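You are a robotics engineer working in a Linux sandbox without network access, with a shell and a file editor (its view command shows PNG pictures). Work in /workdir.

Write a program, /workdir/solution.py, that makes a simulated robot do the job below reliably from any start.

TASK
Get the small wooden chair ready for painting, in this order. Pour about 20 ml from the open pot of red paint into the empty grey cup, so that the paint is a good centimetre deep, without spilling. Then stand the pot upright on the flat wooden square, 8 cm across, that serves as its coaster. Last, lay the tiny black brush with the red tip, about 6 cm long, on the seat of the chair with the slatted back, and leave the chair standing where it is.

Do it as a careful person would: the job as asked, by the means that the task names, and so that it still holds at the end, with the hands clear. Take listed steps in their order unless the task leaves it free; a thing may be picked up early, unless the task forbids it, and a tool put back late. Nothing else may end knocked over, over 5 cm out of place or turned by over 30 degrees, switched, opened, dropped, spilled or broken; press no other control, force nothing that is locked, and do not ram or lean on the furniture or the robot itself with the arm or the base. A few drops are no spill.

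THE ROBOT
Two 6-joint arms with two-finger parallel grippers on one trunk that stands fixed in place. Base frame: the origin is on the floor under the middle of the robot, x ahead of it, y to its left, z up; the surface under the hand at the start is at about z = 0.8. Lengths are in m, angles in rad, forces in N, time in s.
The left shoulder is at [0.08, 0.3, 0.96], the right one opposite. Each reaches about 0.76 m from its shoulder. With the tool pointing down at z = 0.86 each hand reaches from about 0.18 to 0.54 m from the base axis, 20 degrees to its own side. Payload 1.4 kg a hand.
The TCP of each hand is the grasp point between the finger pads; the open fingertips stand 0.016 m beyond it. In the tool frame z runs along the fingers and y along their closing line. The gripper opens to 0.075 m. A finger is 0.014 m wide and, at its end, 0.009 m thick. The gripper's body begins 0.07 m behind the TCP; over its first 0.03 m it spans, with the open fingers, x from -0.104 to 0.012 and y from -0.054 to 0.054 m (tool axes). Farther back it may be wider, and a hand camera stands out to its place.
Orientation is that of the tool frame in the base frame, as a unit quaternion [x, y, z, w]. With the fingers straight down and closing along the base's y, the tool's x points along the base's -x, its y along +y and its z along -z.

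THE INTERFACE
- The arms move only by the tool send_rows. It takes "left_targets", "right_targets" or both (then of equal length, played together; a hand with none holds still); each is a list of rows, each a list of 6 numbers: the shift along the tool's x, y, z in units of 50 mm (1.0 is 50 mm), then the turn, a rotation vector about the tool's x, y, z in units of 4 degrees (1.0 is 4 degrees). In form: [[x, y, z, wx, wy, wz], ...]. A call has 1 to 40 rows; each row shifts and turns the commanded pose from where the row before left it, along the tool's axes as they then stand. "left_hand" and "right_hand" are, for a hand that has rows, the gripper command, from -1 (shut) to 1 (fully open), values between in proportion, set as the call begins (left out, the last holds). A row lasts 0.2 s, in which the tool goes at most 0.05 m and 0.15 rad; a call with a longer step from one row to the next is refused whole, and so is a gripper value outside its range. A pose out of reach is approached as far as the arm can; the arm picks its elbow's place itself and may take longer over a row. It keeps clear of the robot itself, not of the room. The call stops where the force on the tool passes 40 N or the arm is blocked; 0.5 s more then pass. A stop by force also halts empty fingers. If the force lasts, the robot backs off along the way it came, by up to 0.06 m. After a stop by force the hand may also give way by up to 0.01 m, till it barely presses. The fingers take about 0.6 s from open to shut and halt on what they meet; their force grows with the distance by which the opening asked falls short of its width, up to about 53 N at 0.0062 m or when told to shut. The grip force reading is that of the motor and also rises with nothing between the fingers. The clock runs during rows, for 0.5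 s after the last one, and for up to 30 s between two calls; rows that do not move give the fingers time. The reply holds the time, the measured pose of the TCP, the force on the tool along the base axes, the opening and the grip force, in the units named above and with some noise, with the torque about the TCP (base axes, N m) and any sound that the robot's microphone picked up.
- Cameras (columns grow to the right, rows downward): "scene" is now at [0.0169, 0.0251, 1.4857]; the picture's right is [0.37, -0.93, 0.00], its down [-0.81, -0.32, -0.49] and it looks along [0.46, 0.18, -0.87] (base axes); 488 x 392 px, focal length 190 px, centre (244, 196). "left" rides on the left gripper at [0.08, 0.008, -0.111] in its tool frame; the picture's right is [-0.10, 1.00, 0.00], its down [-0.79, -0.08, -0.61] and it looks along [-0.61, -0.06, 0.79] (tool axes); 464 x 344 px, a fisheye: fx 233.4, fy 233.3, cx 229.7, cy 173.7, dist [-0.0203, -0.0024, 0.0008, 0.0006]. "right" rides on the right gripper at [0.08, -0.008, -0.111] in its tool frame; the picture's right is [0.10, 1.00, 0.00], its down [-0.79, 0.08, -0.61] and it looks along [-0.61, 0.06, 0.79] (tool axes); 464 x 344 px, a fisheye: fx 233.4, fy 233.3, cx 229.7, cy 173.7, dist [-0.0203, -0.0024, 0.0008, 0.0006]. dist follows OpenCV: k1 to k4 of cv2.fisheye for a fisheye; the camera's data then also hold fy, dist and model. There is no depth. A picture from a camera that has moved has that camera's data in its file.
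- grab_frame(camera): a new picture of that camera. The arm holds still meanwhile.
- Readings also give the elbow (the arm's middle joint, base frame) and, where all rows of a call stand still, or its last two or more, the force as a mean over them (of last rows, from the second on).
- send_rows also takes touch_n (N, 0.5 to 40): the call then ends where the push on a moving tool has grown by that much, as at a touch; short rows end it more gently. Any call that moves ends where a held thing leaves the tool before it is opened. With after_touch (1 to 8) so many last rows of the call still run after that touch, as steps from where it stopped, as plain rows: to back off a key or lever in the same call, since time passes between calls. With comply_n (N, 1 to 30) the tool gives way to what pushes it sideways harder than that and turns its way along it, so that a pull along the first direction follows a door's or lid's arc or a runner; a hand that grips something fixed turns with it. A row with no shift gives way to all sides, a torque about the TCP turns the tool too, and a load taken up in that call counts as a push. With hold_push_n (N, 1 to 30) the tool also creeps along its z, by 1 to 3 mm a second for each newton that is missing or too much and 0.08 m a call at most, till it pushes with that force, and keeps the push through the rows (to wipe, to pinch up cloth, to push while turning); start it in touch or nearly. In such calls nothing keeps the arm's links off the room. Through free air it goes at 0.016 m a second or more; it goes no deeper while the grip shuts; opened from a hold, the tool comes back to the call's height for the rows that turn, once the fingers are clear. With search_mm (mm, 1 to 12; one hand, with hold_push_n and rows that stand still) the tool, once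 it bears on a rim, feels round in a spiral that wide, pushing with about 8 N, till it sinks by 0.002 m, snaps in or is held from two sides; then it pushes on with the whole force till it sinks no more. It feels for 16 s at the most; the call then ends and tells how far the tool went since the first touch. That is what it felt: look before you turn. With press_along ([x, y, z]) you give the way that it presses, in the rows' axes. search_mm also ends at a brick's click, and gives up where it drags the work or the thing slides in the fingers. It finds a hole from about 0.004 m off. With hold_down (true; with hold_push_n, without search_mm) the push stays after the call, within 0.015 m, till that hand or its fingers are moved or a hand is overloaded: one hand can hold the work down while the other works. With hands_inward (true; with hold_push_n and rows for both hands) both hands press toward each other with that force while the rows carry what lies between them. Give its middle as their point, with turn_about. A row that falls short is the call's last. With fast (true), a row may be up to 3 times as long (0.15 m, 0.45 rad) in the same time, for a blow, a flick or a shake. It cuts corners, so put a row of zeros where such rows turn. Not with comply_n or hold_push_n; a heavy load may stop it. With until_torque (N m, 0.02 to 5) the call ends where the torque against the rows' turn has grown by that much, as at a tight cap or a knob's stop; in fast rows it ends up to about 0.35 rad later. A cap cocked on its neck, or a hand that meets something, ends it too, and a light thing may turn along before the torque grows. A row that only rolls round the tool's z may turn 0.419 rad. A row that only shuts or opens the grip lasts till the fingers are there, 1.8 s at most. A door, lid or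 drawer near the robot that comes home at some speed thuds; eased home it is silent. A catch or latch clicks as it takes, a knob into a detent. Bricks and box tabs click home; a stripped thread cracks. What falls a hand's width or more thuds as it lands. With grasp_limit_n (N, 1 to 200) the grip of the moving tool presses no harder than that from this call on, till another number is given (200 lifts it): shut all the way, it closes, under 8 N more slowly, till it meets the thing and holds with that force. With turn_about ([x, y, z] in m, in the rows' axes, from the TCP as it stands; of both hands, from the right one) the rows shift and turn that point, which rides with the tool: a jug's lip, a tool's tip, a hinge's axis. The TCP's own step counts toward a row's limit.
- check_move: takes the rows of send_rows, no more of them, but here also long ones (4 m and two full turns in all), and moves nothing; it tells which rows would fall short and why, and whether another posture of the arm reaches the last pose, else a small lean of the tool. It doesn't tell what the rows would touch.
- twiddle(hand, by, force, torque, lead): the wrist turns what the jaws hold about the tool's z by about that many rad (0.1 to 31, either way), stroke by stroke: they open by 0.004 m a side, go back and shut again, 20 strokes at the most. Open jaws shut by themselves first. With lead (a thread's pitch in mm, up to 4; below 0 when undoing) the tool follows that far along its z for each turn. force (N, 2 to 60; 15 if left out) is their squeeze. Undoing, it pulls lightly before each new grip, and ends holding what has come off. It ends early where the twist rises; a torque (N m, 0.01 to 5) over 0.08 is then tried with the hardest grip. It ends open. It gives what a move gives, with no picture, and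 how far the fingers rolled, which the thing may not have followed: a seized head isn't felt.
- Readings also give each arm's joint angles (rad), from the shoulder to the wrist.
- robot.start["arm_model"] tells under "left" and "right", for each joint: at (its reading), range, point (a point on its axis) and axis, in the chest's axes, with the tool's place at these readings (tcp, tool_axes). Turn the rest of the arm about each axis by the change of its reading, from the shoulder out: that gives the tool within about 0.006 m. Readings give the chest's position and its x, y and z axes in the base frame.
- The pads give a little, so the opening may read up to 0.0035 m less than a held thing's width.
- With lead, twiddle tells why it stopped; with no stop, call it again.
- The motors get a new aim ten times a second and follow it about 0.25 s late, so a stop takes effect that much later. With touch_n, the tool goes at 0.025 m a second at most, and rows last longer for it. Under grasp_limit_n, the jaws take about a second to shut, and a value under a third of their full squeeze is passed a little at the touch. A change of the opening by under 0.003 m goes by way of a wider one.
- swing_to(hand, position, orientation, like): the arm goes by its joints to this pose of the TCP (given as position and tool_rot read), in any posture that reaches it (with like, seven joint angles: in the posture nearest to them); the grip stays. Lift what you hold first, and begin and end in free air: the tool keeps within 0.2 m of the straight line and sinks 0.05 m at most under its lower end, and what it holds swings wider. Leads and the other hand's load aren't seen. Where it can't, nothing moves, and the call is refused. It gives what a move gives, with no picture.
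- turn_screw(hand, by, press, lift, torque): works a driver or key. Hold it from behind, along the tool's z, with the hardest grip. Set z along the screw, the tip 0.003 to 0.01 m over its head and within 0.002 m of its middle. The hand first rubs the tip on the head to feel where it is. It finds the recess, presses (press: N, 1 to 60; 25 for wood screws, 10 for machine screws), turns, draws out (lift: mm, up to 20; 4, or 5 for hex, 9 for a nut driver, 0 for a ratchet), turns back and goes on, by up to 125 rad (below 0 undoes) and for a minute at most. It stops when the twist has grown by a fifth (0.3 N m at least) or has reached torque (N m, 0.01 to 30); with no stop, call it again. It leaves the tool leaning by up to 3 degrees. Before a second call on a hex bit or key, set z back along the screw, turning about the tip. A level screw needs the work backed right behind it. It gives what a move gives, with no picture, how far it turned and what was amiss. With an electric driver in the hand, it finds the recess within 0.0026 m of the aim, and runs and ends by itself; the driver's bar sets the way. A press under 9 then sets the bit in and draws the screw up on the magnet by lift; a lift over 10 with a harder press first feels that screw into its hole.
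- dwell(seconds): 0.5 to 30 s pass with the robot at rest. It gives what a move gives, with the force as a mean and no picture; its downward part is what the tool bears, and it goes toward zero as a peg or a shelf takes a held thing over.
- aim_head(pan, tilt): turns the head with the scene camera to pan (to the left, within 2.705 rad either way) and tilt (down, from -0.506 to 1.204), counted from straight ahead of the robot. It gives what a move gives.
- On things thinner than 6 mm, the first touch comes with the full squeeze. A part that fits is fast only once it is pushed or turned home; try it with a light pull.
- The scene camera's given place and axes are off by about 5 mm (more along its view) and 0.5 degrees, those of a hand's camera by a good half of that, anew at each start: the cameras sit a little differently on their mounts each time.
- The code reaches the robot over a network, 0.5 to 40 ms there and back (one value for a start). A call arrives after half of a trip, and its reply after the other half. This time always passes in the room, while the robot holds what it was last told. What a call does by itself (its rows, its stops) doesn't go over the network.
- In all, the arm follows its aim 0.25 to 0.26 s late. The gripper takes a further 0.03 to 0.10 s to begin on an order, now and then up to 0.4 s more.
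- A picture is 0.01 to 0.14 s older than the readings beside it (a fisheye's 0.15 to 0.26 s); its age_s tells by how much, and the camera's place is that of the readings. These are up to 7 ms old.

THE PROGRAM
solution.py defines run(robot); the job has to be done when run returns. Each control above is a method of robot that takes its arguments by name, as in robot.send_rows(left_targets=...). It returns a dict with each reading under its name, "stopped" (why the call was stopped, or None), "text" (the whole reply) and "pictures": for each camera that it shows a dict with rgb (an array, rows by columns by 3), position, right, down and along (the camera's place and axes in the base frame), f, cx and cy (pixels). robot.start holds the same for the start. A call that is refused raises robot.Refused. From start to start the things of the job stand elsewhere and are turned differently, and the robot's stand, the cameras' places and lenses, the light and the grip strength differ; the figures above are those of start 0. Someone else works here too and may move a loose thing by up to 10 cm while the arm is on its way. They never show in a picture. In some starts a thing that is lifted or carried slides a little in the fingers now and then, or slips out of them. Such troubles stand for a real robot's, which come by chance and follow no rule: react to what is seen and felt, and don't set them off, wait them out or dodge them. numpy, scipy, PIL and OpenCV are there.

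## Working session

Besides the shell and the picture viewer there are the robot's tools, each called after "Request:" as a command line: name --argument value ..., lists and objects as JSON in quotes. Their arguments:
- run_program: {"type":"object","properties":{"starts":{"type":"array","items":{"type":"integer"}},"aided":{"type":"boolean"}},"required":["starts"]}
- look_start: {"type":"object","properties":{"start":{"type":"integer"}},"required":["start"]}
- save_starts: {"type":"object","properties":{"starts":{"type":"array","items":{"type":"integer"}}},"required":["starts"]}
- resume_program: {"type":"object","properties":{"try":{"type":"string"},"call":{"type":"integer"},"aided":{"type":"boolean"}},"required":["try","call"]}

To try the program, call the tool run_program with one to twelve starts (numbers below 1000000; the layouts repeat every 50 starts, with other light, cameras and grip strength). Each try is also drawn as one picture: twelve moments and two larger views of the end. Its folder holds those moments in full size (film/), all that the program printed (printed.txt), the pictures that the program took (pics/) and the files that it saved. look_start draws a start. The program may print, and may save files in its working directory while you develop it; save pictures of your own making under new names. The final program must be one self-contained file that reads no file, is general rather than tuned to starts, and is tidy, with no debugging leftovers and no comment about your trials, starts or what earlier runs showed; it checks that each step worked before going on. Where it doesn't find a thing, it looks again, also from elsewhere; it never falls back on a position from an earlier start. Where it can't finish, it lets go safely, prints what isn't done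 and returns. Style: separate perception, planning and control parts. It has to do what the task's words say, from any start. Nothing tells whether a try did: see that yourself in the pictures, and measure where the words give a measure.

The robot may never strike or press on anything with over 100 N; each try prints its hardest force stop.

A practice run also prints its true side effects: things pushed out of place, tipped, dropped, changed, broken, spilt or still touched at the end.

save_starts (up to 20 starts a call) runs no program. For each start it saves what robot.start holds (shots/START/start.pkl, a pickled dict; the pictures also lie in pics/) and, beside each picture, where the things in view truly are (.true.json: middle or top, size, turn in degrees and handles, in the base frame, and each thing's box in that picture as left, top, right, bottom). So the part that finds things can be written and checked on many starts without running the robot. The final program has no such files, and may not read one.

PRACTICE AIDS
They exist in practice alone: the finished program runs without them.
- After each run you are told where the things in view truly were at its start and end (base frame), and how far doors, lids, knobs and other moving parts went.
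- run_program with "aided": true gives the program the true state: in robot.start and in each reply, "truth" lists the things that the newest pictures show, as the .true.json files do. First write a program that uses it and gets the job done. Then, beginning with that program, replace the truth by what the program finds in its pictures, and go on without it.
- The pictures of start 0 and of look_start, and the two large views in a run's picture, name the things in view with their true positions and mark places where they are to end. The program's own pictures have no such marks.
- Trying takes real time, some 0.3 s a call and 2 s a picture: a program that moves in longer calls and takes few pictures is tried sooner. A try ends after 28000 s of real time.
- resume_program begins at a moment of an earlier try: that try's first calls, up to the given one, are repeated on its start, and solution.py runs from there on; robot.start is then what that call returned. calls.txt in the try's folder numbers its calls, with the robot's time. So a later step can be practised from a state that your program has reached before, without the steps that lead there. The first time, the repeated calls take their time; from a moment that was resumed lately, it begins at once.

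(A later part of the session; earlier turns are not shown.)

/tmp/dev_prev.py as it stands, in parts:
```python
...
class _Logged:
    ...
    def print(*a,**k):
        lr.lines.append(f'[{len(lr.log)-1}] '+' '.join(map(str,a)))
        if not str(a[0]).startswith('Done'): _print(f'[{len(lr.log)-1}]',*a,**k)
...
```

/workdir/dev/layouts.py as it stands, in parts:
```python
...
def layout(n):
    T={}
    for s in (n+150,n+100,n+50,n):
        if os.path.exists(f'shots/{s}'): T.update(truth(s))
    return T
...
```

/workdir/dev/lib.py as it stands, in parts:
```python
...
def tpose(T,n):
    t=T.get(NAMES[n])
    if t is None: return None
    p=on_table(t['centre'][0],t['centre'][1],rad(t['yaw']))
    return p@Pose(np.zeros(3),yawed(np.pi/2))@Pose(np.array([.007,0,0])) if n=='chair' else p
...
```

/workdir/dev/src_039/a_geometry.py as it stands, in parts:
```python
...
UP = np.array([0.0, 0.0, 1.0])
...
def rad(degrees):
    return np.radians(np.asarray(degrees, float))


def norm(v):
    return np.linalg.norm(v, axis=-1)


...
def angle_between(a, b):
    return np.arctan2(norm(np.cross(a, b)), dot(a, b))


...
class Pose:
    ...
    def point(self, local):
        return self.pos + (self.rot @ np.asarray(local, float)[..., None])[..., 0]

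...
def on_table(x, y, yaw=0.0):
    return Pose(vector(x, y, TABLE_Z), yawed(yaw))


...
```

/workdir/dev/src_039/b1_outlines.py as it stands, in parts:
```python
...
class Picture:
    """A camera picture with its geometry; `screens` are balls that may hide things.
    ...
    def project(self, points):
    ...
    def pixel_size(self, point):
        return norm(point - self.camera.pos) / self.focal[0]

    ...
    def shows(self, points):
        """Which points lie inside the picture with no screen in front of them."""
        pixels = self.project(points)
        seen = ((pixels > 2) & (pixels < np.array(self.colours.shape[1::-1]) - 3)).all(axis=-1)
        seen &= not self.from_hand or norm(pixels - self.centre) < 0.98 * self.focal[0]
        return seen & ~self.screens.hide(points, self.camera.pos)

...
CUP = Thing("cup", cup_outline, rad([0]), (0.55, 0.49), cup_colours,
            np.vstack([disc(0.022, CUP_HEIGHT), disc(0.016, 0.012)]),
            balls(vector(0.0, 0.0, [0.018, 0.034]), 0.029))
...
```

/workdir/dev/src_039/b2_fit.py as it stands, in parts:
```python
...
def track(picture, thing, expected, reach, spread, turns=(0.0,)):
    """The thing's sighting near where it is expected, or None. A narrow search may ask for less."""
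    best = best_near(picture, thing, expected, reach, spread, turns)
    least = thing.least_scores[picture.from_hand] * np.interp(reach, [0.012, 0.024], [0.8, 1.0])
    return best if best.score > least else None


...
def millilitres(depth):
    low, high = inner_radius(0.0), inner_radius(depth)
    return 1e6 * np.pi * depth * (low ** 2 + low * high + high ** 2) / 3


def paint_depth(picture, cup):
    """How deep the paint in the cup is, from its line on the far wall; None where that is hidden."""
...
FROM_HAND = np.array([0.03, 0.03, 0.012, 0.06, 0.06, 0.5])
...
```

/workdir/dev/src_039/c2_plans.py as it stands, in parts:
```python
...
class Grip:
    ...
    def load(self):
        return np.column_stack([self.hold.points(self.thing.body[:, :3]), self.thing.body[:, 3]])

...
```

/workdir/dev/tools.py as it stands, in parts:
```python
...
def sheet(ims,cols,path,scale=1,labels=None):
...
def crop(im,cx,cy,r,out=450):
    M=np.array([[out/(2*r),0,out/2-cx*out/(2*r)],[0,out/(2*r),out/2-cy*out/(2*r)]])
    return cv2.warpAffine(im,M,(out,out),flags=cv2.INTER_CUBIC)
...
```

Request:
run_program --starts '[400,402,405,406,407,408,410,413,415,416,417,418]'

```text
start 400: the program ran to its end; ended at 462 s after 199 calls; force stops 0; side effects: none; picture: runs/039_start400/film.png
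truly, at the start (base frame, m): pot of red paint middle [0.578, 0.046, 0.823], turned -86.0 degrees; paint mixing cup middle [0.493, 0.056, 0.823], turned 173.0 degrees; seat blank middle [0.521, -0.163, 0.804], turned 19.0 degrees; stubby brush middle [0.364, 0.058, 0.802], turned 25.0 degrees; small wooden chair middle [0.56, 0.399, 0.885], turned 83.0 degrees; rinsing glass middle [0.665, 0.355, 0.846], turned 180.0 degrees; lid of the green paint middle [0.67, 0.245, 0.845], turned 180.0 degrees; pot of green paint middle [0.67, 0.245, 0.823], turned 180.0 degrees; lid of the red paint middle [0.7, 0.15, 0.806], turned -180.0 degrees; model table middle [0.71, 0.475, 0.85], turned 172.0 degrees; lid of the blue paint middle [0.75, 0.245, 0.845], turned 180.0 degrees; pot of blue paint middle [0.75, 0.245, 0.823], turned 180.0 degrees; red art brush middle [0.825, 0.315, 0.805], turned 3.0 degrees
truly, at the end (base frame, m): pot of red paint middle [0.525, -0.163, 0.832], turned 170.0 degrees; paint mixing cup middle [0.493, 0.056, 0.823], turned 173.0 degrees; seat blank middle [0.521, -0.163, 0.804], turned 19.0 degrees; stubby brush middle [0.543, 0.398, 0.873], turned 64.0 degrees; small wooden chair middle [0.563, 0.4, 0.885], turned 82.0 degrees
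truly, parts that move: teach arm fore link turns from 0 (shut) to 100 (open) degrees: 0 at the start, 0 to 0 on the way, 0 at the end; teach arm hand turns from 0 (shut) to 110 (open) degrees: 0 at the start, 0 to 0 on the way, 0 at the end; teach arm upper link turns from 0 (shut) to 60 (open) degrees: -0 at the start, -0 to -0 on the way, -0 at the end
Done: pouring the paint.
Done: standing the pot on its coaster.
Done: laying the brush on the chair.

start 402: the program ran to its end; ended at 368 s after 153 calls; force stops 0; side effects: none; picture: runs/039_start402/film.png
truly, at the start (base frame, m): pot of red paint middle [0.403, -0.118, 0.823], turned 170.0 degrees; paint mixing cup middle [0.439, 0.0, 0.823], turned 91.0 degrees; seat blank middle [0.664, -0.064, 0.804], turned -99.0 degrees; stubby brush middle [0.401, 0.135, 0.802], turned -106.0 degrees; small wooden chair middle [0.523, 0.38, 0.885], turned 31.0 degrees; rinsing glass middle [0.665, 0.355, 0.846], turned 180.0 degrees; lid of the green paint middle [0.67, 0.245, 0.845], turned 180.0 degrees; pot of green paint middle [0.67, 0.245, 0.823], turned 180.0 degrees; lid of the red paint middle [0.7, 0.15, 0.806], turned -180.0 degrees; model table middle [0.71, 0.475, 0.85], turned 172.0 degrees; lid of the blue paint middle [0.75, 0.245, 0.845], turned 180.0 degrees; pot of blue paint middle [0.75, 0.245, 0.823], turned 180.0 degrees; red art brush middle [0.825, 0.315, 0.805], turned 3.0 degrees
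truly, at the end (base frame, m): pot of red paint middle [0.659, -0.066, 0.832], turned 47.0 degrees; paint mixing cup middle [0.439, 0.0, 0.823], turned 90.0 degrees; seat blank middle [0.668, -0.062, 0.804], turned -99.0 degrees; stubby brush middle [0.511, 0.397, 0.873], turned -119.0 degrees; small wooden chair middle [0.518, 0.382, 0.885], turned 31.0 degrees
truly, parts that move: teach arm fore link turns from 0 (shut) to 100 (open) degrees: 0 at the start, 0 to 0 on the way, 0 at the end; teach arm hand turns from 0 (shut) to 110 (open) degrees: 0 at the start, 0 to 0 on the way, 0 at the end; teach arm upper link turns from 0 (shut) to 60 (open) degrees: -0 at the start, -0 to -0 on the way, -0 at the end; teach arm swivel turns from 0 (shut) to -45 (open) degrees: -0 at the start, -0 to -0 on the way, -0 at the end
Done: pouring the paint.
Done: standing the pot on its coaster.
Done: laying the brush on the chair.

start 405: the program ran to its end; ended at 374 s after 156 calls; force stops 0; side effects: none; picture: runs/039_start405/film.png
truly, at the start (base frame, m): pot of red paint middle [0.546, -0.139, 0.823], turned -136.0 degrees; paint mixing cup middle [0.454, 0.065, 0.823], turned 1.0 degrees; seat blank middle [0.676, -0.161, 0.804], turned 63.0 degrees; stubby brush middle [0.36, -0.06, 0.802], turned -105.0 degrees; small wooden chair middle [0.406, 0.192, 0.885], turned 107.0 degrees; rinsing glass middle [0.665, 0.255, 0.846], turned 180.0 degrees; lid of the green paint middle [0.67, 0.145, 0.845], turned 180.0 degrees; pot of green paint middle [0.67, 0.145, 0.823], turned 180.0 degrees; model table middle [0.71, 0.375, 0.85], turned 172.0 degrees
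truly, at the end (base frame, m): pot of red paint middle [0.682, -0.16, 0.832], turned 5.0 degrees; paint mixing cup middle [0.454, 0.065, 0.823], turned 1.0 degrees; seat blank middle [0.676, -0.161, 0.804], turned 63.0 degrees; stubby brush middle [0.39, 0.185, 0.873], turned -57.0 degrees; small wooden chair middle [0.405, 0.192, 0.885], turned 107.0 degrees
truly, parts that move: teach arm fore link turns from 0 (shut) to 100 (open) degrees: 0 at the start, 0 to 0 on the way, 0 at the end; teach arm upper link turns from 0 (shut) to 60 (open) degrees: -0 at the start, -0 to -0 on the way, -0 at the end; teach arm hand turns from 0 (shut) to 110 (open) degrees: 0 at the start, 0 to 0 on the way, 0 at the end; teach arm swivel turns from 0 (shut) to -45 (open) degrees: -0 at the start, -0 to -0 on the way, -0 at the end
Done: pouring the paint.
Done: standing the pot on its coaster.
Done: laying the brush on the chair.

start 406: the program ran to its end; ended at 379 s after 153 calls; force stops 0; side effects: none; picture: runs/039_start406/film.png
truly, at the start (base frame, m): pot of red paint middle [0.435, 0.036, 0.823], turned -107.0 degrees; paint mixing cup middle [0.565, 0.128, 0.823], turned -64.0 degrees; seat blank middle [0.604, -0.043, 0.804], turned 67.0 degrees; stubby brush middle [0.358, 0.095, 0.802], turned -134.0 degrees; small wooden chair middle [0.438, 0.276, 0.885], turned 160.0 degrees; rinsing glass middle [0.665, 0.355, 0.846], turned 180.0 degrees; lid of the green paint middle [0.67, 0.245, 0.845], turned 180.0 degrees; pot of green paint middle [0.67, 0.245, 0.823], turned 180.0 degrees; lid of the red paint middle [0.7, 0.15, 0.806], turned -180.0 degrees; model table middle [0.71, 0.475, 0.85], turned 172.0 degrees; lid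 of the blue paint middle [0.75, 0.245, 0.845], turned 180.0 degrees
truly, at the end (base frame, m): pot of red paint middle [0.613, -0.043, 0.832], turned -100.0 degrees; paint mixing cup middle [0.565, 0.128, 0.823], turned -64.0 degrees; seat blank middle [0.605, -0.042, 0.804], turned 67.0 degrees; stubby brush middle [0.429, 0.255, 0.873], turned 132.0 degrees; small wooden chair middle [0.434, 0.273, 0.885], turned 161.0 degrees
truly, parts that move: teach arm fore link turns from 0 (shut) to 100 (open) degrees: 0 at the start, 0 to 0 on the way, 0 at the end; teach arm hand turns from 0 (shut) to 110 (open) degrees: 0 at the start, 0 to 0 on the way, 0 at the end; teach arm upper link turns from 0 (shut) to 60 (open) degrees: -0 at the start, -0 to -0 on the way, -0 at the end; teach arm swivel turns from 0 (shut) to -45 (open) degrees: -0 at the start, -0 to -0 on the way, -0 at the end
Done: pouring the paint.
Done: standing the pot on its coaster.
Done: laying the brush on the chair.

start 407: the program ran to its end; ended at 464 s after 192 calls; force stops 0; side effects: none; picture: runs/039_start407/film.png
truly, at the start (base frame, m): pot of red paint middle [0.601, -0.025, 0.823], turned -24.0 degrees; paint mixing cup middle [0.592, 0.065, 0.823], turned -178.0 degrees; seat blank middle [0.593, -0.138, 0.804], turned -169.0 degrees; stubby brush middle [0.505, 0.098, 0.802], turned -160.0 degrees; small wooden chair middle [0.531, 0.431, 0.885], turned -28.0 degrees; lid of the green paint middle [0.72, 0.295, 0.845], turned 180.0 degrees; pot of green paint middle [0.72, 0.295, 0.823], turned 180.0 degrees; rinsing glass middle [0.715, 0.405, 0.846], turned 180.0 degrees; lid of the red paint middle [0.75, 0.2, 0.806], turned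 -180.0 degrees; lid of the blue paint middle [0.8, 0.295, 0.845], turned 180.0 degrees; pot of blue paint middle [0.8, 0.295, 0.823], turned 180.0 degrees; model table middle [0.76, 0.525, 0.85], turned 172.0 degrees
truly, at the end (base frame, m): pot of red paint middle [0.599, -0.136, 0.832], turned -1.0 degrees; paint mixing cup middle [0.592, 0.065, 0.823], turned -178.0 degrees; seat blank middle [0.593, -0.138, 0.804], turned -169.0 degrees; stubby brush middle [0.543, 0.449, 0.873], turned 169.0 degrees; small wooden chair middle [0.532, 0.434, 0.885], turned -28.0 degrees
truly, parts that move: teach arm fore link turns from 0 (shut) to 100 (open) degrees: 0 at the start, 0 to 0 on the way, 0 at the end; teach arm hand turns from 0 (shut) to 110 (open) degrees: 0 at the start, 0 to 0 on the way, 0 at the end; teach arm upper link turns from 0 (shut) to 60 (open) degrees: -0 at the start, -0 to -0 on the way, -0 at the end
Done: pouring the paint.
Done: standing the pot on its coaster.
Done: laying the brush on the chair.

start 408: the program ran to its end; ended at 354 s after 152 calls; force stops 0; side effects: none; picture: runs/039_start408/film.png
truly, at the start (base frame, m): pot of red paint middle [0.418, -0.129, 0.823], turned 80.0 degrees; paint mixing cup middle [0.46, 0.05, 0.823], turned -53.0 degrees; seat blank middle [0.67, -0.078, 0.804], turned -92.0 degrees; stubby brush middle [0.4, 0.229, 0.802], turned -18.0 degrees; small wooden chair middle [0.475, 0.388, 0.885], turned 44.0 degrees; rinsing glass middle [0.665, 0.355, 0.846], turned 180.0 degrees; lid of the green paint middle [0.67, 0.245, 0.845], turned 180.0 degrees; pot of green paint middle [0.67, 0.245, 0.823], turned 180.0 degrees; lid of the red paint middle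 [0.7, 0.15, 0.806], turned -180.0 degrees; model table middle [0.71, 0.475, 0.85], turned 172.0 degrees; lid of the blue paint middle [0.75, 0.245, 0.845], turned 180.0 degrees
truly, at the end (base frame, m): pot of red paint middle [0.671, -0.078, 0.832], turned 87.0 degrees; paint mixing cup middle [0.46, 0.05, 0.823], turned -53.0 degrees; seat blank middle [0.67, -0.078, 0.804], turned -92.0 degrees; stubby brush middle [0.465, 0.405, 0.873], turned 28.0 degrees; small wooden chair middle [0.475, 0.389, 0.885], turned 44.0 degrees
truly, parts that move: teach arm fore link turns from 0 (shut) to 100 (open) degrees: 0 at the start, 0 to 0 on the way, 0 at the end; teach arm hand turns from 0 (shut) to 110 (open) degrees: 0 at the start, 0 to 0 on the way, 0 at the end; teach arm upper link turns from 0 (shut) to 60 (open) degrees: -0 at the start, -0 to -0 on the way, -0 at the end; teach arm swivel turns from 0 (shut) to -45 (open) degrees: -0 at the start, -0 to -0 on the way, -0 at the end
Done: pouring the paint.
Done: standing the pot on its coaster.
Done: laying the brush on the chair.

start 410: the program ran to its end; ended at 316 s after 117 calls; force stops 0; side effects: none; picture: runs/039_start410/film.png
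truly, at the start (base frame, m): pot of red paint middle [0.453, -0.169, 0.823], turned 44.0 degrees; paint mixing cup middle [0.601, 0.014, 0.823], turned 120.0 degrees; seat blank middle [0.575, -0.281, 0.804], turned -126.0 degrees; stubby brush middle [0.482, 0.133, 0.802], turned -117.0 degrees; small wooden chair middle [0.43, 0.326, 0.885], turned -32.0 degrees; rinsing glass middle [0.665, 0.305, 0.846], turned 180.0 degrees; lid of the green paint middle [0.67, 0.195, 0.845], turned 180.0 degrees; pot of green paint middle [0.67, 0.195, 0.823], turned 180.0 degrees; model table middle [0.71, 0.425, 0.85], turned 172.0 degrees; lid of the blue paint middle [0.75, 0.195, 0.845], turned 180.0 degrees; pot of blue paint middle [0.75, 0.195, 0.823], turned 180.0 degrees; lid of the red paint middle [0.7, 0.1, 0.806], turned -180.0 degrees; red art brush middle [0.825, 0.265, 0.805], turned 3.0 degrees; blue art brush middle [0.83, 0.305, 0.805], turned -3.0 degrees; beeswax block middle [0.675, 0.64, 0.811], turned -85.0 degrees; model stool middle [0.88, 0.39, 0.837], turned -168.0 degrees
truly, at the end (base frame, m): pot of red paint middle [0.57, -0.279, 0.832], turned 28.0 degrees; paint mixing cup middle [0.601, 0.014, 0.823], turned 120.0 degrees; seat blank middle [0.575, -0.281, 0.804], turned -126.0 degrees; stubby brush middle [0.439, 0.341, 0.873], turned 177.0 degrees; small wooden chair middle [0.43, 0.326, 0.885], turned -32.0 degrees
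truly, parts that move: teach arm fore link turns from 0 (shut) to 100 (open) degrees: 0 at the start, 0 to 0 on the way, 0 at the end; teach arm upper link turns from 0 (shut) to 60 (open) degrees: -0 at the start, -0 to -0 on the way, -0 at the end; teach arm swivel turns from 0 (shut) to -45 (open) degrees: -0 at the start, -0 to -0 on the way, -0 at the end; teach arm hand turns from 0 (shut) to 110 (open) degrees: 0 at the start, 0 to 0 on the way, 0 at the end
Done: pouring the paint.
Done: standing the pot on its coaster.
Done: laying the brush on the chair.

start 413: the program ran to its end; ended at 382 s after 126 calls; force stops 0; side effects: none; picture: runs/039_start413/film.png
truly, at the start (base frame, m): pot of red paint middle [0.453, -0.091, 0.823], turned -33.0 degrees; paint mixing cup middle [0.576, -0.003, 0.823], turned -65.0 degrees; seat blank middle [0.567, -0.215, 0.804], turned 6.0 degrees; stubby brush middle [0.428, 0.171, 0.802], turned 172.0 degrees; small wooden chair middle [0.509, 0.312, 0.885], turned 89.0 degrees; rinsing glass middle [0.715, 0.305, 0.846], turned 180.0 degrees; lid of the green paint middle [0.72, 0.195, 0.845], turned 180.0 degrees; pot of green paint middle [0.72, 0.195, 0.823], turned 180.0 degrees; model table middle [0.76, 0.425, 0.85], turned 172.0 degrees; lid of the red paint middle [0.75, 0.1, 0.806], turned -180.0 degrees; lid of the blue paint middle [0.8, 0.195, 0.845], turned 180.0 degrees; pot of blue paint middle [0.8, 0.195, 0.823], turned 180.0 degrees
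truly, at the end (base frame, m): pot of red paint middle [0.559, -0.213, 0.832], turned -35.0 degrees; paint mixing cup middle [0.576, -0.003, 0.823], turned -65.0 degrees; seat blank middle [0.567, -0.215, 0.804], turned 6.0 degrees; stubby brush middle [0.493, 0.313, 0.873], turned -84.0 degrees; small wooden chair middle [0.509, 0.312, 0.885], turned 89.0 degrees
truly, parts that move: teach arm fore link turns from 0 (shut) to 100 (open) degrees: 0 at the start, 0 to 0 on the way, 0 at the end; teach arm hand turns from 0 (shut) to 110 (open) degrees: 0 at the start, 0 to 0 on the way, 0 at the end; teach arm upper link turns from 0 (shut) to 60 (open) degrees: -0 at the start, -0 to -0 on the way, -0 at the end
Done: pouring the paint.
Done: standing the pot on its coaster.
Done: laying the brush on the chair.

start 415: the program ran to its end; ended at 697 s after 306 calls; force stops 0; side effects: none; picture: runs/039_start415/film.png
truly, at the start (base frame, m): pot of red paint middle [0.513, -0.057, 0.823], turned -37.0 degrees; paint mixing cup middle [0.48, 0.037, 0.823], turned 89.0 degrees; seat blank middle [0.725, 0.008, 0.804], turned -33.0 degrees; stubby brush middle [0.531, 0.184, 0.802], turned -91.0 degrees; small wooden chair middle [0.538, 0.43, 0.885], turned 137.0 degrees; lid of the green paint middle [0.72, 0.295, 0.845], turned 180.0 degrees; pot of green paint middle [0.72, 0.295, 0.823], turned 180.0 degrees; rinsing glass middle [0.715, 0.405, 0.846], turned 180.0 degrees; lid of the red paint middle [0.75, 0.2, 0.806], turned -180.0 degrees; lid of the blue paint middle [0.8, 0.295, 0.845], turned 180.0 degrees; pot of blue paint middle [0.8, 0.295, 0.823], turned 180.0 degrees; model table middle [0.76, 0.525, 0.85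], turned 172.0 degrees
truly, at the end (base frame, m): pot of red paint middle [0.728, 0.008, 0.832], turned 136.0 degrees; paint mixing cup middle [0.48, 0.037, 0.823], turned 89.0 degrees; seat blank middle [0.727, 0.007, 0.804], turned -33.0 degrees; stubby brush middle [0.525, 0.415, 0.873], turned 106.0 degrees; small wooden chair middle [0.535, 0.429, 0.885], turned 137.0 degrees
truly, parts that move: teach arm fore link turns from 0 (shut) to 100 (open) degrees: 0 at the start, 0 to 0 on the way, 0 at the end; teach arm hand turns from 0 (shut) to 110 (open) degrees: 0 at the start, 0 to 0 on the way, 0 at the end; teach arm upper link turns from 0 (shut) to 60 (open) degrees: -0 at the start, -0 to -0 on the way, -0 at the end; teach arm swivel turns from 0 (shut) to -45 (open) degrees: -0 at the start, -0 to -0 on the way, -0 at the end
Trying again: the right arm stopped: stopped in row 17 (right hand): the held thing left the tool; the commanded pose is now the measured one.
Done: pouring the paint.
Trying again: the left arm stopped: stopped in row 9 (left hand): the held thing left the tool; the commanded pose is now the measured one.
Done: standing the pot on its coaster.
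Trying again: the left arm stopped: stopped in row 15 (left hand): the held thing left the tool; the commanded pose is now the measured one.
Done: laying the brush on the chair.

start 416: the program ran to its end; ended at 349 s after 140 calls; force stops 0; side effects: none; picture: runs/039_start416/film.png
truly, at the start (base frame, m): pot of red paint middle [0.432, -0.087, 0.823], turned 6.0 degrees; paint mixing cup middle [0.556, -0.021, 0.823], turned -55.0 degrees; seat blank middle [0.538, -0.187, 0.804], turned 61.0 degrees; stubby brush middle [0.424, -0.003, 0.802], turned -62.0 degrees; small wooden chair middle [0.409, 0.211, 0.885], turned 179.0 degrees; rinsing glass middle [0.665, 0.305, 0.846], turned 180.0 degrees; lid of the green paint middle [0.67, 0.195, 0.845], turned 180.0 degrees; pot of green paint middle [0.67, 0.195, 0.823], turned 180.0 degrees; model table middle [0.71, 0.425, 0.85], turned 172.0 degrees; lid of the blue paint middle [0.75, 0.195, 0.845], turned 180.0 degrees; pot of blue paint middle [0.75, 0.195, 0.823], turned 180.0 degrees; lid of the red paint middle [0.7, 0.1, 0.806], turned -180.0 degrees; red art brush middle [0.825, 0.265, 0.805], turned 3.0 degrees; blue art brush middle [0.83, 0.305, 0.805], turned -3.0 degrees; beeswax block middle [0.675, 0.64, 0.811], turned -85.0 degrees; model stool middle [0.88, 0.39, 0.837], turned -168.0 degrees
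truly, at the end (base frame, m): pot of red paint middle [0.542, -0.184, 0.832], turned -179.0 degrees; paint mixing cup middle [0.556, -0.021, 0.823], turned -55.0 degrees; seat blank middle [0.538, -0.187, 0.804], turned 61.0 degrees; stubby brush middle [0.409, 0.189, 0.873], turned 19.0 degrees; small wooden chair middle [0.407, 0.209, 0.885], turned -179.0 degrees
truly, parts that move: teach arm fore link turns from 0 (shut) to 100 (open) degrees: 0 at the start, 0 to 0 on the way, 0 at the end; teach arm hand turns from 0 (shut) to 110 (open) degrees: 0 at the start, 0 to 0 on the way, 0 at the end; teach arm upper link turns from 0 (shut) to 60 (open) degrees: -0 at the start, -0 to -0 on the way, -0 at the end
Trying again: the right arm stopped: stopped in row 2 (right hand): the held thing left the tool; the commanded pose is now the measured one.
Done: pouring the paint.
Done: standing the pot on its coaster.
Done: laying the brush on the chair.

start 417: the program ran to its end; ended at 327 s after 121 calls; force stops 0; side effects: none; picture: runs/039_start417/film.png
truly, at the start (base frame, m): pot of red paint middle [0.54, -0.147, 0.823], turned 134.0 degrees; paint mixing cup middle [0.646, 0.031, 0.823], turned 160.0 degrees; seat blank middle [0.595, -0.301, 0.804], turned -62.0 degrees; stubby brush middle [0.429, 0.052, 0.802], turned -36.0 degrees; small wooden chair middle [0.526, 0.257, 0.885], turned -49.0 degrees; rinsing glass middle [0.715, 0.305, 0.846], turned 180.0 degrees; lid of the green paint middle [0.72, 0.195, 0.845], turned 180.0 degrees; pot of green paint middle [0.72, 0.195, 0.823], turned 180.0 degrees
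truly, at the end (base frame, m): pot of red paint middle [0.593, -0.299, 0.832], turned 111.0 degrees; paint mixing cup middle [0.646, 0.031, 0.823], turned 159.0 degrees; seat blank middle [0.597, -0.301, 0.804], turned -63.0 degrees; stubby brush middle [0.544, 0.277, 0.873], turned -78.0 degrees; small wooden chair middle [0.526, 0.257, 0.885], turned -49.0 degrees
truly, parts that move: teach arm fore link turns from 0 (shut) to 100 (open) degrees: 0 at the start, 0 to 0 on the way, 0 at the end; teach arm upper link turns from 0 (shut) to 60 (open) degrees: -0 at the start, -0 to -0 on the way, -0 at the end; teach arm hand turns from 0 (shut) to 110 (open) degrees: 0 at the start, 0 to 0 on the way, 0 at the end
Done: pouring the paint.
Done: standing the pot on its coaster.
Done: laying the brush on the chair.

start 418: the program ran to its end; ended at 462 s after 190 calls; force stops 0; side effects: none; picture: runs/039_start418/film.png
truly, at the start (base frame, m): pot of red paint middle [0.568, -0.108, 0.823], turned -56.0 degrees; paint mixing cup middle [0.55, 0.128, 0.823], turned -81.0 degrees; seat blank middle [0.638, -0.21, 0.804], turned 0.0 degrees; stubby brush middle [0.412, 0.008, 0.802], turned -38.0 degrees; small wooden chair middle [0.527, 0.285, 0.885], turned 84.0 degrees; rinsing glass middle [0.715, 0.305, 0.846], turned 180.0 degrees; lid of the green paint middle [0.72, 0.195, 0.845], turned 180.0 degrees; pot of green paint middle [0.72, 0.195, 0.823], turned 180.0 degrees; model table middle [0.76, 0.425, 0.85], turned 172.0 degrees; lid of the red paint middle [0.75, 0.1, 0.806], turned -180.0 degrees; lid of the blue paint middle [0.8, 0.195, 0.845], turned 180.0 degrees; pot of blue paint middle [0.8, 0.195, 0.823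], turned 180.0 degrees
truly, at the end (base frame, m): pot of red paint middle [0.643, -0.209, 0.832], turned 29.0 degrees; paint mixing cup middle [0.55, 0.128, 0.823], turned -81.0 degrees; seat blank middle [0.638, -0.21, 0.804], turned 0.0 degrees; stubby brush middle [0.508, 0.288, 0.873], turned 65.0 degrees; small wooden chair middle [0.525, 0.286, 0.885], turned 84.0 degrees
truly, parts that move: teach arm hand turns from 0 (shut) to 110 (open) degrees: 0 at the start, 0 to 0 on the way, 0 at the end; teach arm fore link turns from 0 (shut) to 100 (open) degrees: 0 at the start, 0 to 0 on the way, 0 at the end; teach arm upper link turns from 0 (shut) to 60 (open) degrees: -0 at the start, -0 to -0 on the way, -0 at the end
Done: pouring the paint.
Done: standing the pot on its coaster.
Done: laying the brush on the chair.
```

View /workdir/runs/039_start415/film.png

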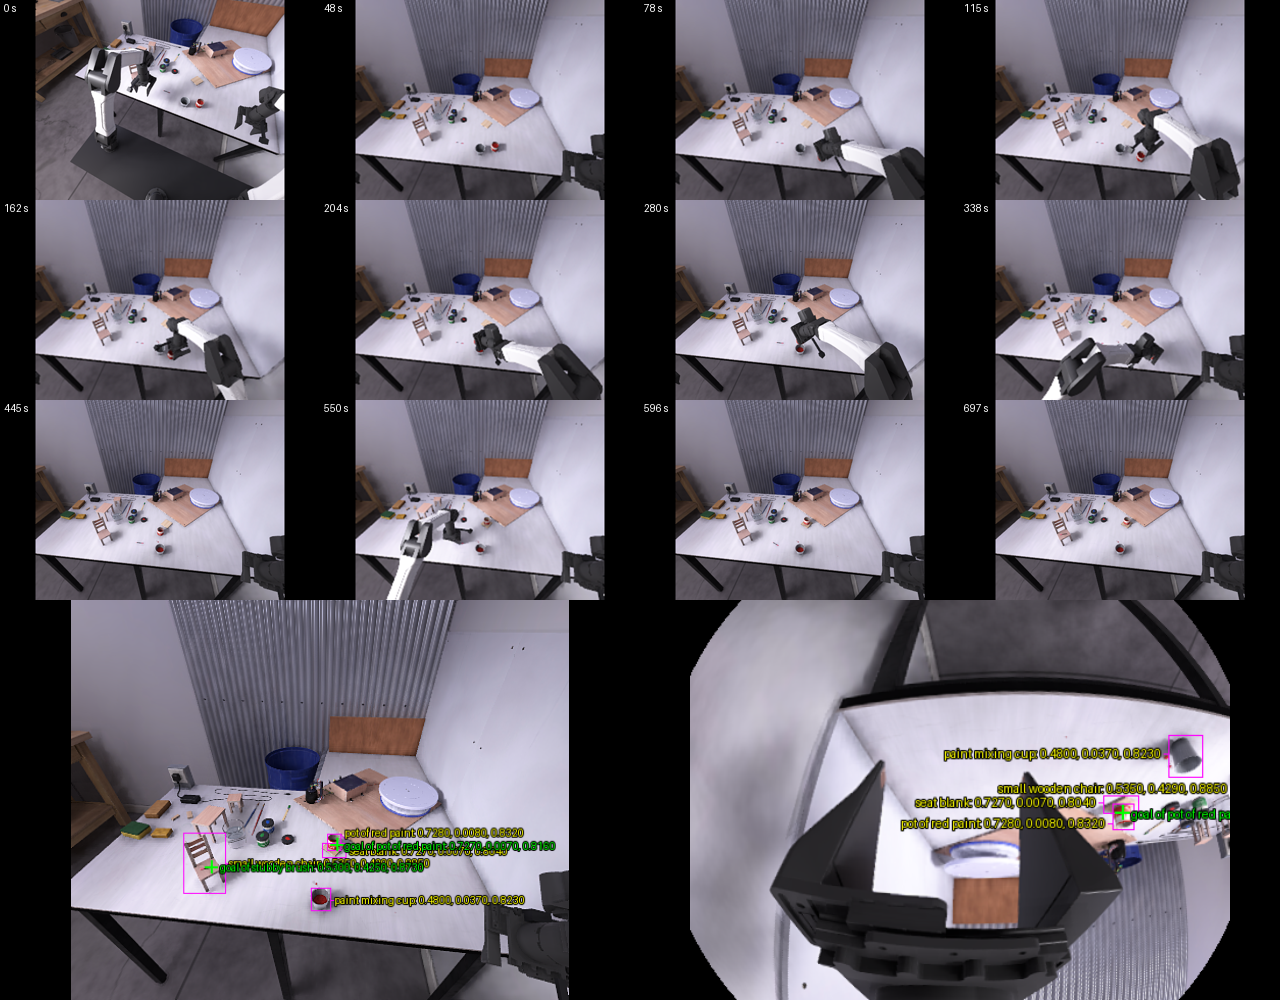

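```bash
cd /workdir && ls runs/039_start415 runs/039_start415/film; ls runs/039_start415/pics | wc -l; grep -n -B3 -A3 "left the tool" runs/039_start415/calls.txt | cut -c1-260 | head -40; head -5 runs/039_start415/calls.txt | cut -c1-200; cat dev/pv.py
```

```text
runs/039_start415:
calls.txt
film
film.png
pics
printed.txt
solution.py

runs/039_start415/film:
00_0s.png
01_48s.png
02_78s.png
03_115s.png
04_162s.png
05_204s.png
06_280s.png
07_338s.png
08_445s.png
09_550s.png
10_596s.png
11_697s.png
152
1 2.6 s send_rows
2 7.1 s send_rows
3 9.7 s send_rows
4 13.7 s send_rows
5 15.0 s aim_head
from dev.view import *
tiles=[];lab=[]
for name in sys.argv[1].split(','):
    R=Run(name); T=[(j,a[0]) for j,k,a in R.N if k=='tilt' and a[0][0]>float(sys.argv[2])][-4:]; G=[j for j,k,a in R.N if k=='depth']
    for j,t in T: tiles.append(R.tile(j,62,210,marks=False)); lab.append(f"{name[-2:]} {j} {t[1]:.0f}/{R.truth(j,'pot').get('tilt') if 'truth' in R.L[0][2] else ''}")
    for j in (G[0],G[-1]): tiles.append(R.tile(j,62,210,marks=False)); lab.append(f'{j}')
    while len(tiles)%6: tiles.append(tiles[-1]*0); lab.append('')
sheet(tiles,6,'pics/a.png',labels=lab)
```

```bash
cd /workdir && ls runs/039_start415/pics | head -30 | tr '\n' ' '; cat runs/039_start415/pics/$(ls runs/039_start415/pics | grep json | head -1) | head -c 600; echo; sed -n 1,60p dev/tools.py
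```

```text
000_left.json 000_left.png 000_right.json 000_right.png 000_scene.json 000_scene.png 008_scene.json 008_scene.png 011_left.json 011_left.png 018_right.json 018_right.png 021_right.json 021_right.png 023_right.json 023_right.png 029_right.json 029_right.png 053_right.json 053_right.png 058_scene.json 058_scene.png 062_right.json 062_right.png 064_right.json 064_right.png 067_right.json 067_right.png 073_right.json 073_right.png {"position": [0.3174, 0.311, 0.9988], "right": [0.0981, 0.9951, 0.0056], "down": [0.7851, -0.0808, 0.6141], "along": [0.6116, -0.0559, -0.7892], "f": 233.4, "cx": 229.7, "cy": 173.7, "fy": 233.3, "dist": [-0.0203, -0.0024, 0.0008, 0.0006], "model": "fisheye", "age_s": 0.225}
import pickle, json, numpy as np, cv2, glob
from PIL import Image
def load(s): return pickle.load(open(f'shots/{s}/start.pkl','rb'))
def truth(s):
    d={}
    for f in sorted(glob.glob(f'shots/{s}/pics/*.true.json')):
        for t in json.load(open(f))['things']: d[t['name']]=t
    return d
def sheet(ims,cols,path,scale=1,labels=None):
    h=max(i.shape[0] for i in ims); w=max(i.shape[1] for i in ims)
    rows=(len(ims)+cols-1)//cols
    o=np.zeros((rows*h,cols*w,3),np.uint8)
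    for k,i in enumerate(ims):
        i=i.copy()
        if labels is not None: cv2.putText(i,str(labels[k]),(4,16),0,0.5,(255,255,0),1)
        o[k//cols*h:k//cols*h+i.shape[0],k%cols*w:k%cols*w+i.shape[1]]=i
    if scale!=1: o=cv2.resize(o,None,fx=scale,fy=scale,interpolation=cv2.INTER_CUBIC if scale>1 else cv2.INTER_AREA)
    Image.fromarray(o).save(path)
from scipy.spatial.transform import Rotation as Rot
from scipy.optimize import least_squares
def camR(p): 
    R=np.array([p['right'],p['down'],p['along']],float).T
    u,_,v=np.linalg.svd(R); return u@v
def proj(p,X,R=None,t=None):
    R=camR(p) if R is None else R; t=np.array(p['position']) if t is None else t
    c=(np.atleast_2d(X)-t)@R
    if 'dist' in p:
        r=np.hypot(c[:,0],c[:,1])+1e-12; th=np.arctan2(r,c[:,2]); k=p['dist']
        td=th*(1+k[0]*th**2+k[1]*th**4+k[2]*th**6+k[3]*th**8)
        return np.c_[p['f']*td*c[:,0]/r+p['cx'],p['fy']*td*c[:,1]/r+p['cy']]
    return np.c_[p['f']*c[:,0]/c[:,2]+p['cx'],p['f']*c[:,1]/c[:,2]+p['cy']]
def logpics(run):
    L=pickle.load(open(f'runs/{run}/log.pkl','rb')); return L
def crop(im,cx,cy,r,out=450):
    M=np.array([[out/(2*r),0,out/2-cx*out/(2*r)],[0,out/(2*r),out/2-cy*out/(2*r)]])
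    return cv2.warpAffine(im,M,(out,out),flags=cv2.INTER_CUBIC)
def pic(L,i): return list(L[i][2]['pictures'].values())[0]
def events(L,names=('paint mixing cup',)):
    prev={}
    for i,(n,k,r) in enumerate(L):
        ex=[l for l in r['text'].split('\n') if not any(l.startswith(x) for x in ['time_s','left_','right_','chest','head pan','taken','left joints','right joints'])]
        if ex: print(i,n,ex)
        for x in r.get('truth',[]):
            if x['name'] in names and x['centre']!=prev.get(x['name']): print(i,x['name'],x['centre']); prev[x['name']]=x['centre']
def frames(L,cam,lo=0,hi=9999):
    return [(i,r['pictures'][cam]) for i,(n,k,r) in enumerate(L) if cam in r.get('pictures',{}) and lo<=i<=hi]
```

```bash
cd /workdir && export OMP_NUM_THREADS=1 OPENBLAS_NUM_THREADS=1 && cat > dev/fin.py <<'E'
# check of tries made with the final build: paint depth in hand pictures after the pour, and the table round the cup
from dev.lib import *
import os,re
from multiprocessing import Pool
from dev.layouts import layout
def shot(d,f):
    s=json.load(open(f'{d}/pics/{f[:-4]}.json')); s['rgb']=np.array(Image.open(f'{d}/pics/{f}').convert('RGB')); return s
def one(d):
    n=int(d.split('start')[1]); cup=tpose(layout(n%50),'cup')
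    calls=[l.split() for l in open(d+'/calls.txt')]
    dw=[int(c[0]) for c in calls if 'dwell' in c]; last=dw[-1]
    F=sorted(f for f in os.listdir(d+'/pics') if f.endswith('png'))
    end=np.array(Image.open(sorted(glob.glob(d+'/film/*'))[-1]).convert('RGB'))
    sc=shot(d,[f for f in F if 'scene' in f and int(f[:3])>last][-1]); 
    if n in CUPS: cup=on_table(*CUPS[n])
    best=[]
    for f in F:
        if 'scene' in f or int(f[:3])<last-1: continue
        s=shot(d,f); P=Picture(s); v=P.camera.pos-cup.point(CUP.middle)
        if norm(v)>.36 or angle_between(v,UP)>rad(68) or not P.shows(cup.point(CUP.middle)[None])[0]: continue
        t=track(P,CUP,cup,0.04,FROM_HAND)
        if t and t.score>.5:
            dep=paint_depth(P,t.pose)
            if dep: best.append((norm(v),f,dep,t.pose,s))
    best.sort(key=lambda x:x[0])
    c=Picture(sc).project(cup.point(CUP.middle)); tiles=[crop(sc['rgb'],*c,28,200)]
    if best:
        _,f,dep,p,s=best[0]; P=Picture(s); tiles.append(crop(s['rgb'],*P.project(p.point([0,0,.03])),.07/P.pixel_size(p.pos),200))
    else: tiles.append(tiles[0]*0)
    return n,[round(b[2]*1000,1) for b in best[:6]],[round(millilitres(b[2])) for b in best[:6]],tiles
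CUPS={}
if __name__=='__main__':
    D=sorted(glob.glob(f'runs/{sys.argv[1]}*'))
    with Pool(2) as p: O=p.map(one,D)
    for o in O: print(o[0],'mm',o[1],'ml',o[2])
    sheet(sum((o[3] for o in O),[]),6,'pics/a.png',labels=sum(([o[0],''] for o in O),[]))
E
time python -m dev.fin 039
```

```text
400 mm [9.7, 9.5, 17.7, 18.5, 7.2, 11.5] ml [13, 13, 25, 27, 9, 16]
402 mm [9.7, 14.2, 14.1, 17.3] ml [13, 20, 20, 25]
405 mm [10.3, 14.7, 10.1, 14.4, 16.3] ml [14, 21, 14, 20, 23]
406 mm [9.1, 15.3, 15.3, 16.8] ml [12, 21, 22, 24]
407 mm [12.0, 14.2, 11.8, 12.7, 9.9, 8.6] ml [16, 20, 16, 17, 13, 11]
408 mm [17.3, 17.6, 14.1, 15.7] ml [25, 25, 20, 22]
410 mm [14.7, 14.7, 14.6, 14.5] ml [21, 21, 20, 20]
413 mm [14.0, 9.6, 11.9, 11.9, 14.6] ml [19, 13, 16, 16, 20]
415 mm [9.7, 14.9, 14.9, 9.7, 9.6, 16.4] ml [13, 21, 21, 13, 13, 23]
416 mm [12.0, 11.4, 14.3, 14.7, 11.2, 10.7] ml [16, 15, 20, 21, 15, 14]
417 mm [] ml []
418 mm [11.7, 11.8, 11.8, 16.0, 16.1, 14.6] ml [16, 16, 16, 23, 23, 20]
real	1m0.180s
user	1m39.964s
sys	0m3.194s
```

View /workdir/pics/a.png

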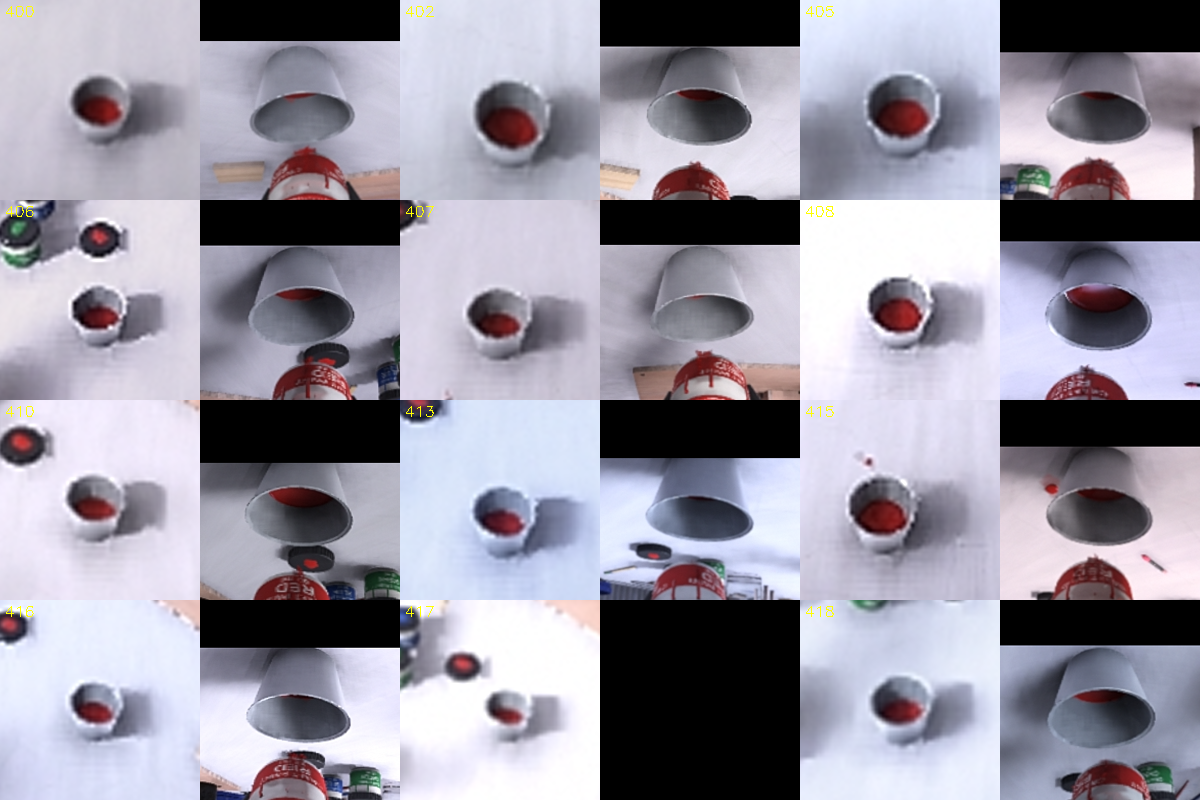

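```bash
cd /workdir && grep -n -E "dwell|grab" runs/039_start415/calls.txt | head -12; wc -l runs/039_start415/calls.txt; ls runs/039_start415/pics | grep png | tr '\n' ' '; grep -c . runs/039_start415/printed.txt
```

```text
6:6 15.0 s grab_frame
8:8 32.6 s grab_frame
13:13 52.4 s grab_frame
15:15 56.7 s grab_frame
17:17 59.4 s grab_frame
22:22 67.4 s grab_frame
41:41 99.7 s grab_frame
45:45 107.5 s grab_frame
48:48 114.6 s grab_frame
50:50 118.6 s grab_frame
52:52 121.2 s grab_frame
57:57 129.5 s grab_frame
306 runs/039_start415/calls.txt
000_left.png 000_right.png 000_scene.png 008_scene.png 011_left.png 018_right.png 021_right.png 023_right.png 029_right.png 053_right.png 058_scene.png 062_right.png 064_right.png 067_right.png 073_right.png 079_scene.png 083_right.png 085_right.png 087_right.png 096_right.png 100_right.png 102_right.png 104_right.png 107_right.png 109_right.png 111_right.png 114_right.png 117_right.png 120_right.png 122_right.png 124_right.png 127_right.png 129_right.png 131_right.png 135_right.png 137_right.png 141_scene.png 142_scene.png 159_right.png 164_scene.png 167_left.png 169_left.png 172_left.png 179_left.png 181_left.png 184_left.png 186_left.png 204_left.png 209_scene.png 212_left.png 214_left.png 216_left.png 222_left.png 227_scene.png 228_scene.png 231_left.png 233_left.png 235_left.png 241_left.png 243_left.png 245_left.png 247_left.png 262_left.png 267_scene.png 270_left.png 272_left.png 274_left.png 295_left.png 298_scene.png 301_left.png 303_left.png 305_left.png 326_left.png 328_left.png 331_left.png 344_left.png 6
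```

```bash
cd /workdir && export OMP_NUM_THREADS=1 OPENBLAS_NUM_THREADS=1 && python - <<'E'
s=open('dev/fin.py').read()
s=s.replace("""    end=np.array""","""    F=[f for f in F if f[:3]!='000']; G=[int(c[0]) for c in calls if 'grab_frame' in c]; assert len(F)==len(G),(len(F),len(G))
    last=int([f for f,g in zip(F,G) if g<last][-1][:3])+1
    end=np.array""")
open('dev/fin.py','w').write(s)
E
python -m dev.fin 039
python - <<'E'
from dev.fin import *
d='runs/039_start415'; T=[];L=[]
for f,X,r in (('029_right.png',[.513,-.057,.82],110),('053_right.png',[.513,-.057,.82],110),('058_scene.png',[.5,-.02,.81],30),('062_right.png',[.513,-.057,.82],110),('008_scene.png',[.5,-.02,.81],30),('141_scene.png',[.5,-.02,.81],30),('164_scene.png',[.5,-.02,.81],30),('298_scene.png',[.5,-.02,.81],30)):
    s=shot(d,f); T.append(crop(s['rgb'],*Picture(s).project(np.array(X)),r,300)); L.append(f)
sheet(T,4,'pics/b.png',labels=L)
E
```

```text
400 mm [18.5] ml [27]
402 mm [14.2, 17.3] ml [20, 25]
405 mm [14.7, 16.3] ml [21, 23]
406 mm [15.3, 16.8] ml [21, 24]
407 mm [12.7] ml [17]
408 mm [17.3, 14.1, 15.7] ml [25, 20, 22]
410 mm [14.7, 14.6, 14.5] ml [21, 20, 20]
413 mm [14.6] ml [20]
415 mm [14.9, 16.4] ml [21, 23]
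416 mm [14.7, 15.9, 16.2, 16.7, 14.9, 15.0] ml [21, 23, 23, 24, 21, 21]
417 mm [] ml []
418 mm [16.0, 14.6, 17.0, 15.5] ml [23, 20, 24, 22]
```

View /workdir/pics/b.png

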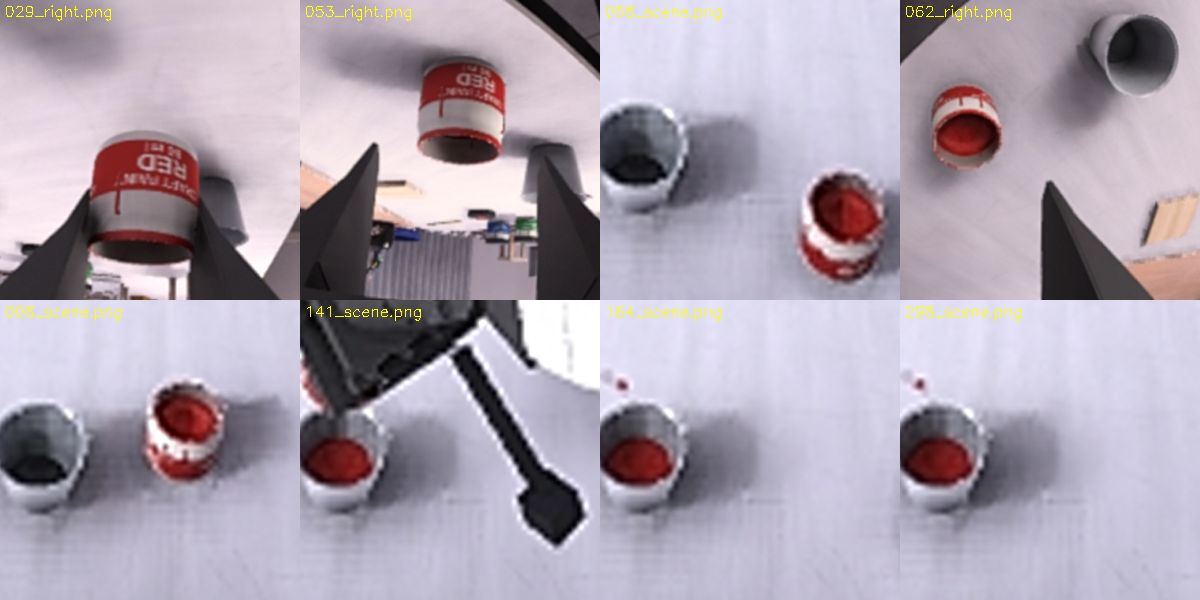

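```bash
cd /workdir && export OMP_NUM_THREADS=1 OPENBLAS_NUM_THREADS=1 && python - <<'E'
from dev.fin import *
d='runs/039_start415'; T=[];L=[]
for n in (73,87,96,100,102,104,107,109,111,114,117,120,122,124,127,129,131,135,137,159):
    f='%03d_right.png'%n; s=shot(d,f); T.append(cv2.resize(s['rgb'][:,60:404],(250,250),interpolation=cv2.INTER_AREA)[::-1,::-1]); L.append(n)
sheet(T,5,'pics/b.png',labels=L)
E
sed -n 50,125p runs/039_start415/calls.txt | awk '{printf "%s:%s:%s ",$1,$2,substr($4,1,4)}'
```

```text
50:118.6:grab 51:121.2:send 52:121.2:grab 53:123.5:send 54:125.6:send 55:127.5:send 56:129.5:send 57:129.5:grab 58:133.7:send 59:135.9:send 60:140.0:send 61:145.0:send 62:145.0:grab 63:148.5:send 64:152.7:send 65:152.7:grab 66:156.5:send 67:156.5:grab 68:159.2:send 69:159.2:grab 70:161.5:send 71:163.0:send 72:164.6:send 73:166.7:send 74:168.6:send 75:170.8:send 76:170.8:grab 77:180.4:send 78:182.5:send 79:182.5:grab 80:186.0:send 81:186.0:grab 82:189.5:send 83:189.5:grab 84:192.5:send 85:192.5:grab 86:196.9:send 87:197.0:grab 88:201.1:send 89:201.1:grab 90:204.2:send 91:204.2:grab 92:210.3:dwel 93:214.6:send 94:214.7:grab 95:219.9:dwel 96:219.9:grab 97:223.7:send 98:223.7:grab 99:227.9:send 100:227.9:grab 101:232.1:send 102:232.1:grab 103:236.4:send 104:236.4:grab 105:239.6:send 106:239.6:grab 107:245.4:dwel 108:250.9:send 109:251.0:grab 110:256.1:dwel 111:256.1:grab 112:276.9:dwel 113:279.9:send 114:279.9:grab 115:280.2:grab 116:286.1:send 117:289.1:send 118:290.6:send 119:292.2:send 120:293.7:send 121:295.2:send 122:296.8:send 123:298.3:send 124:299.9:send 125:301.4:send 
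```

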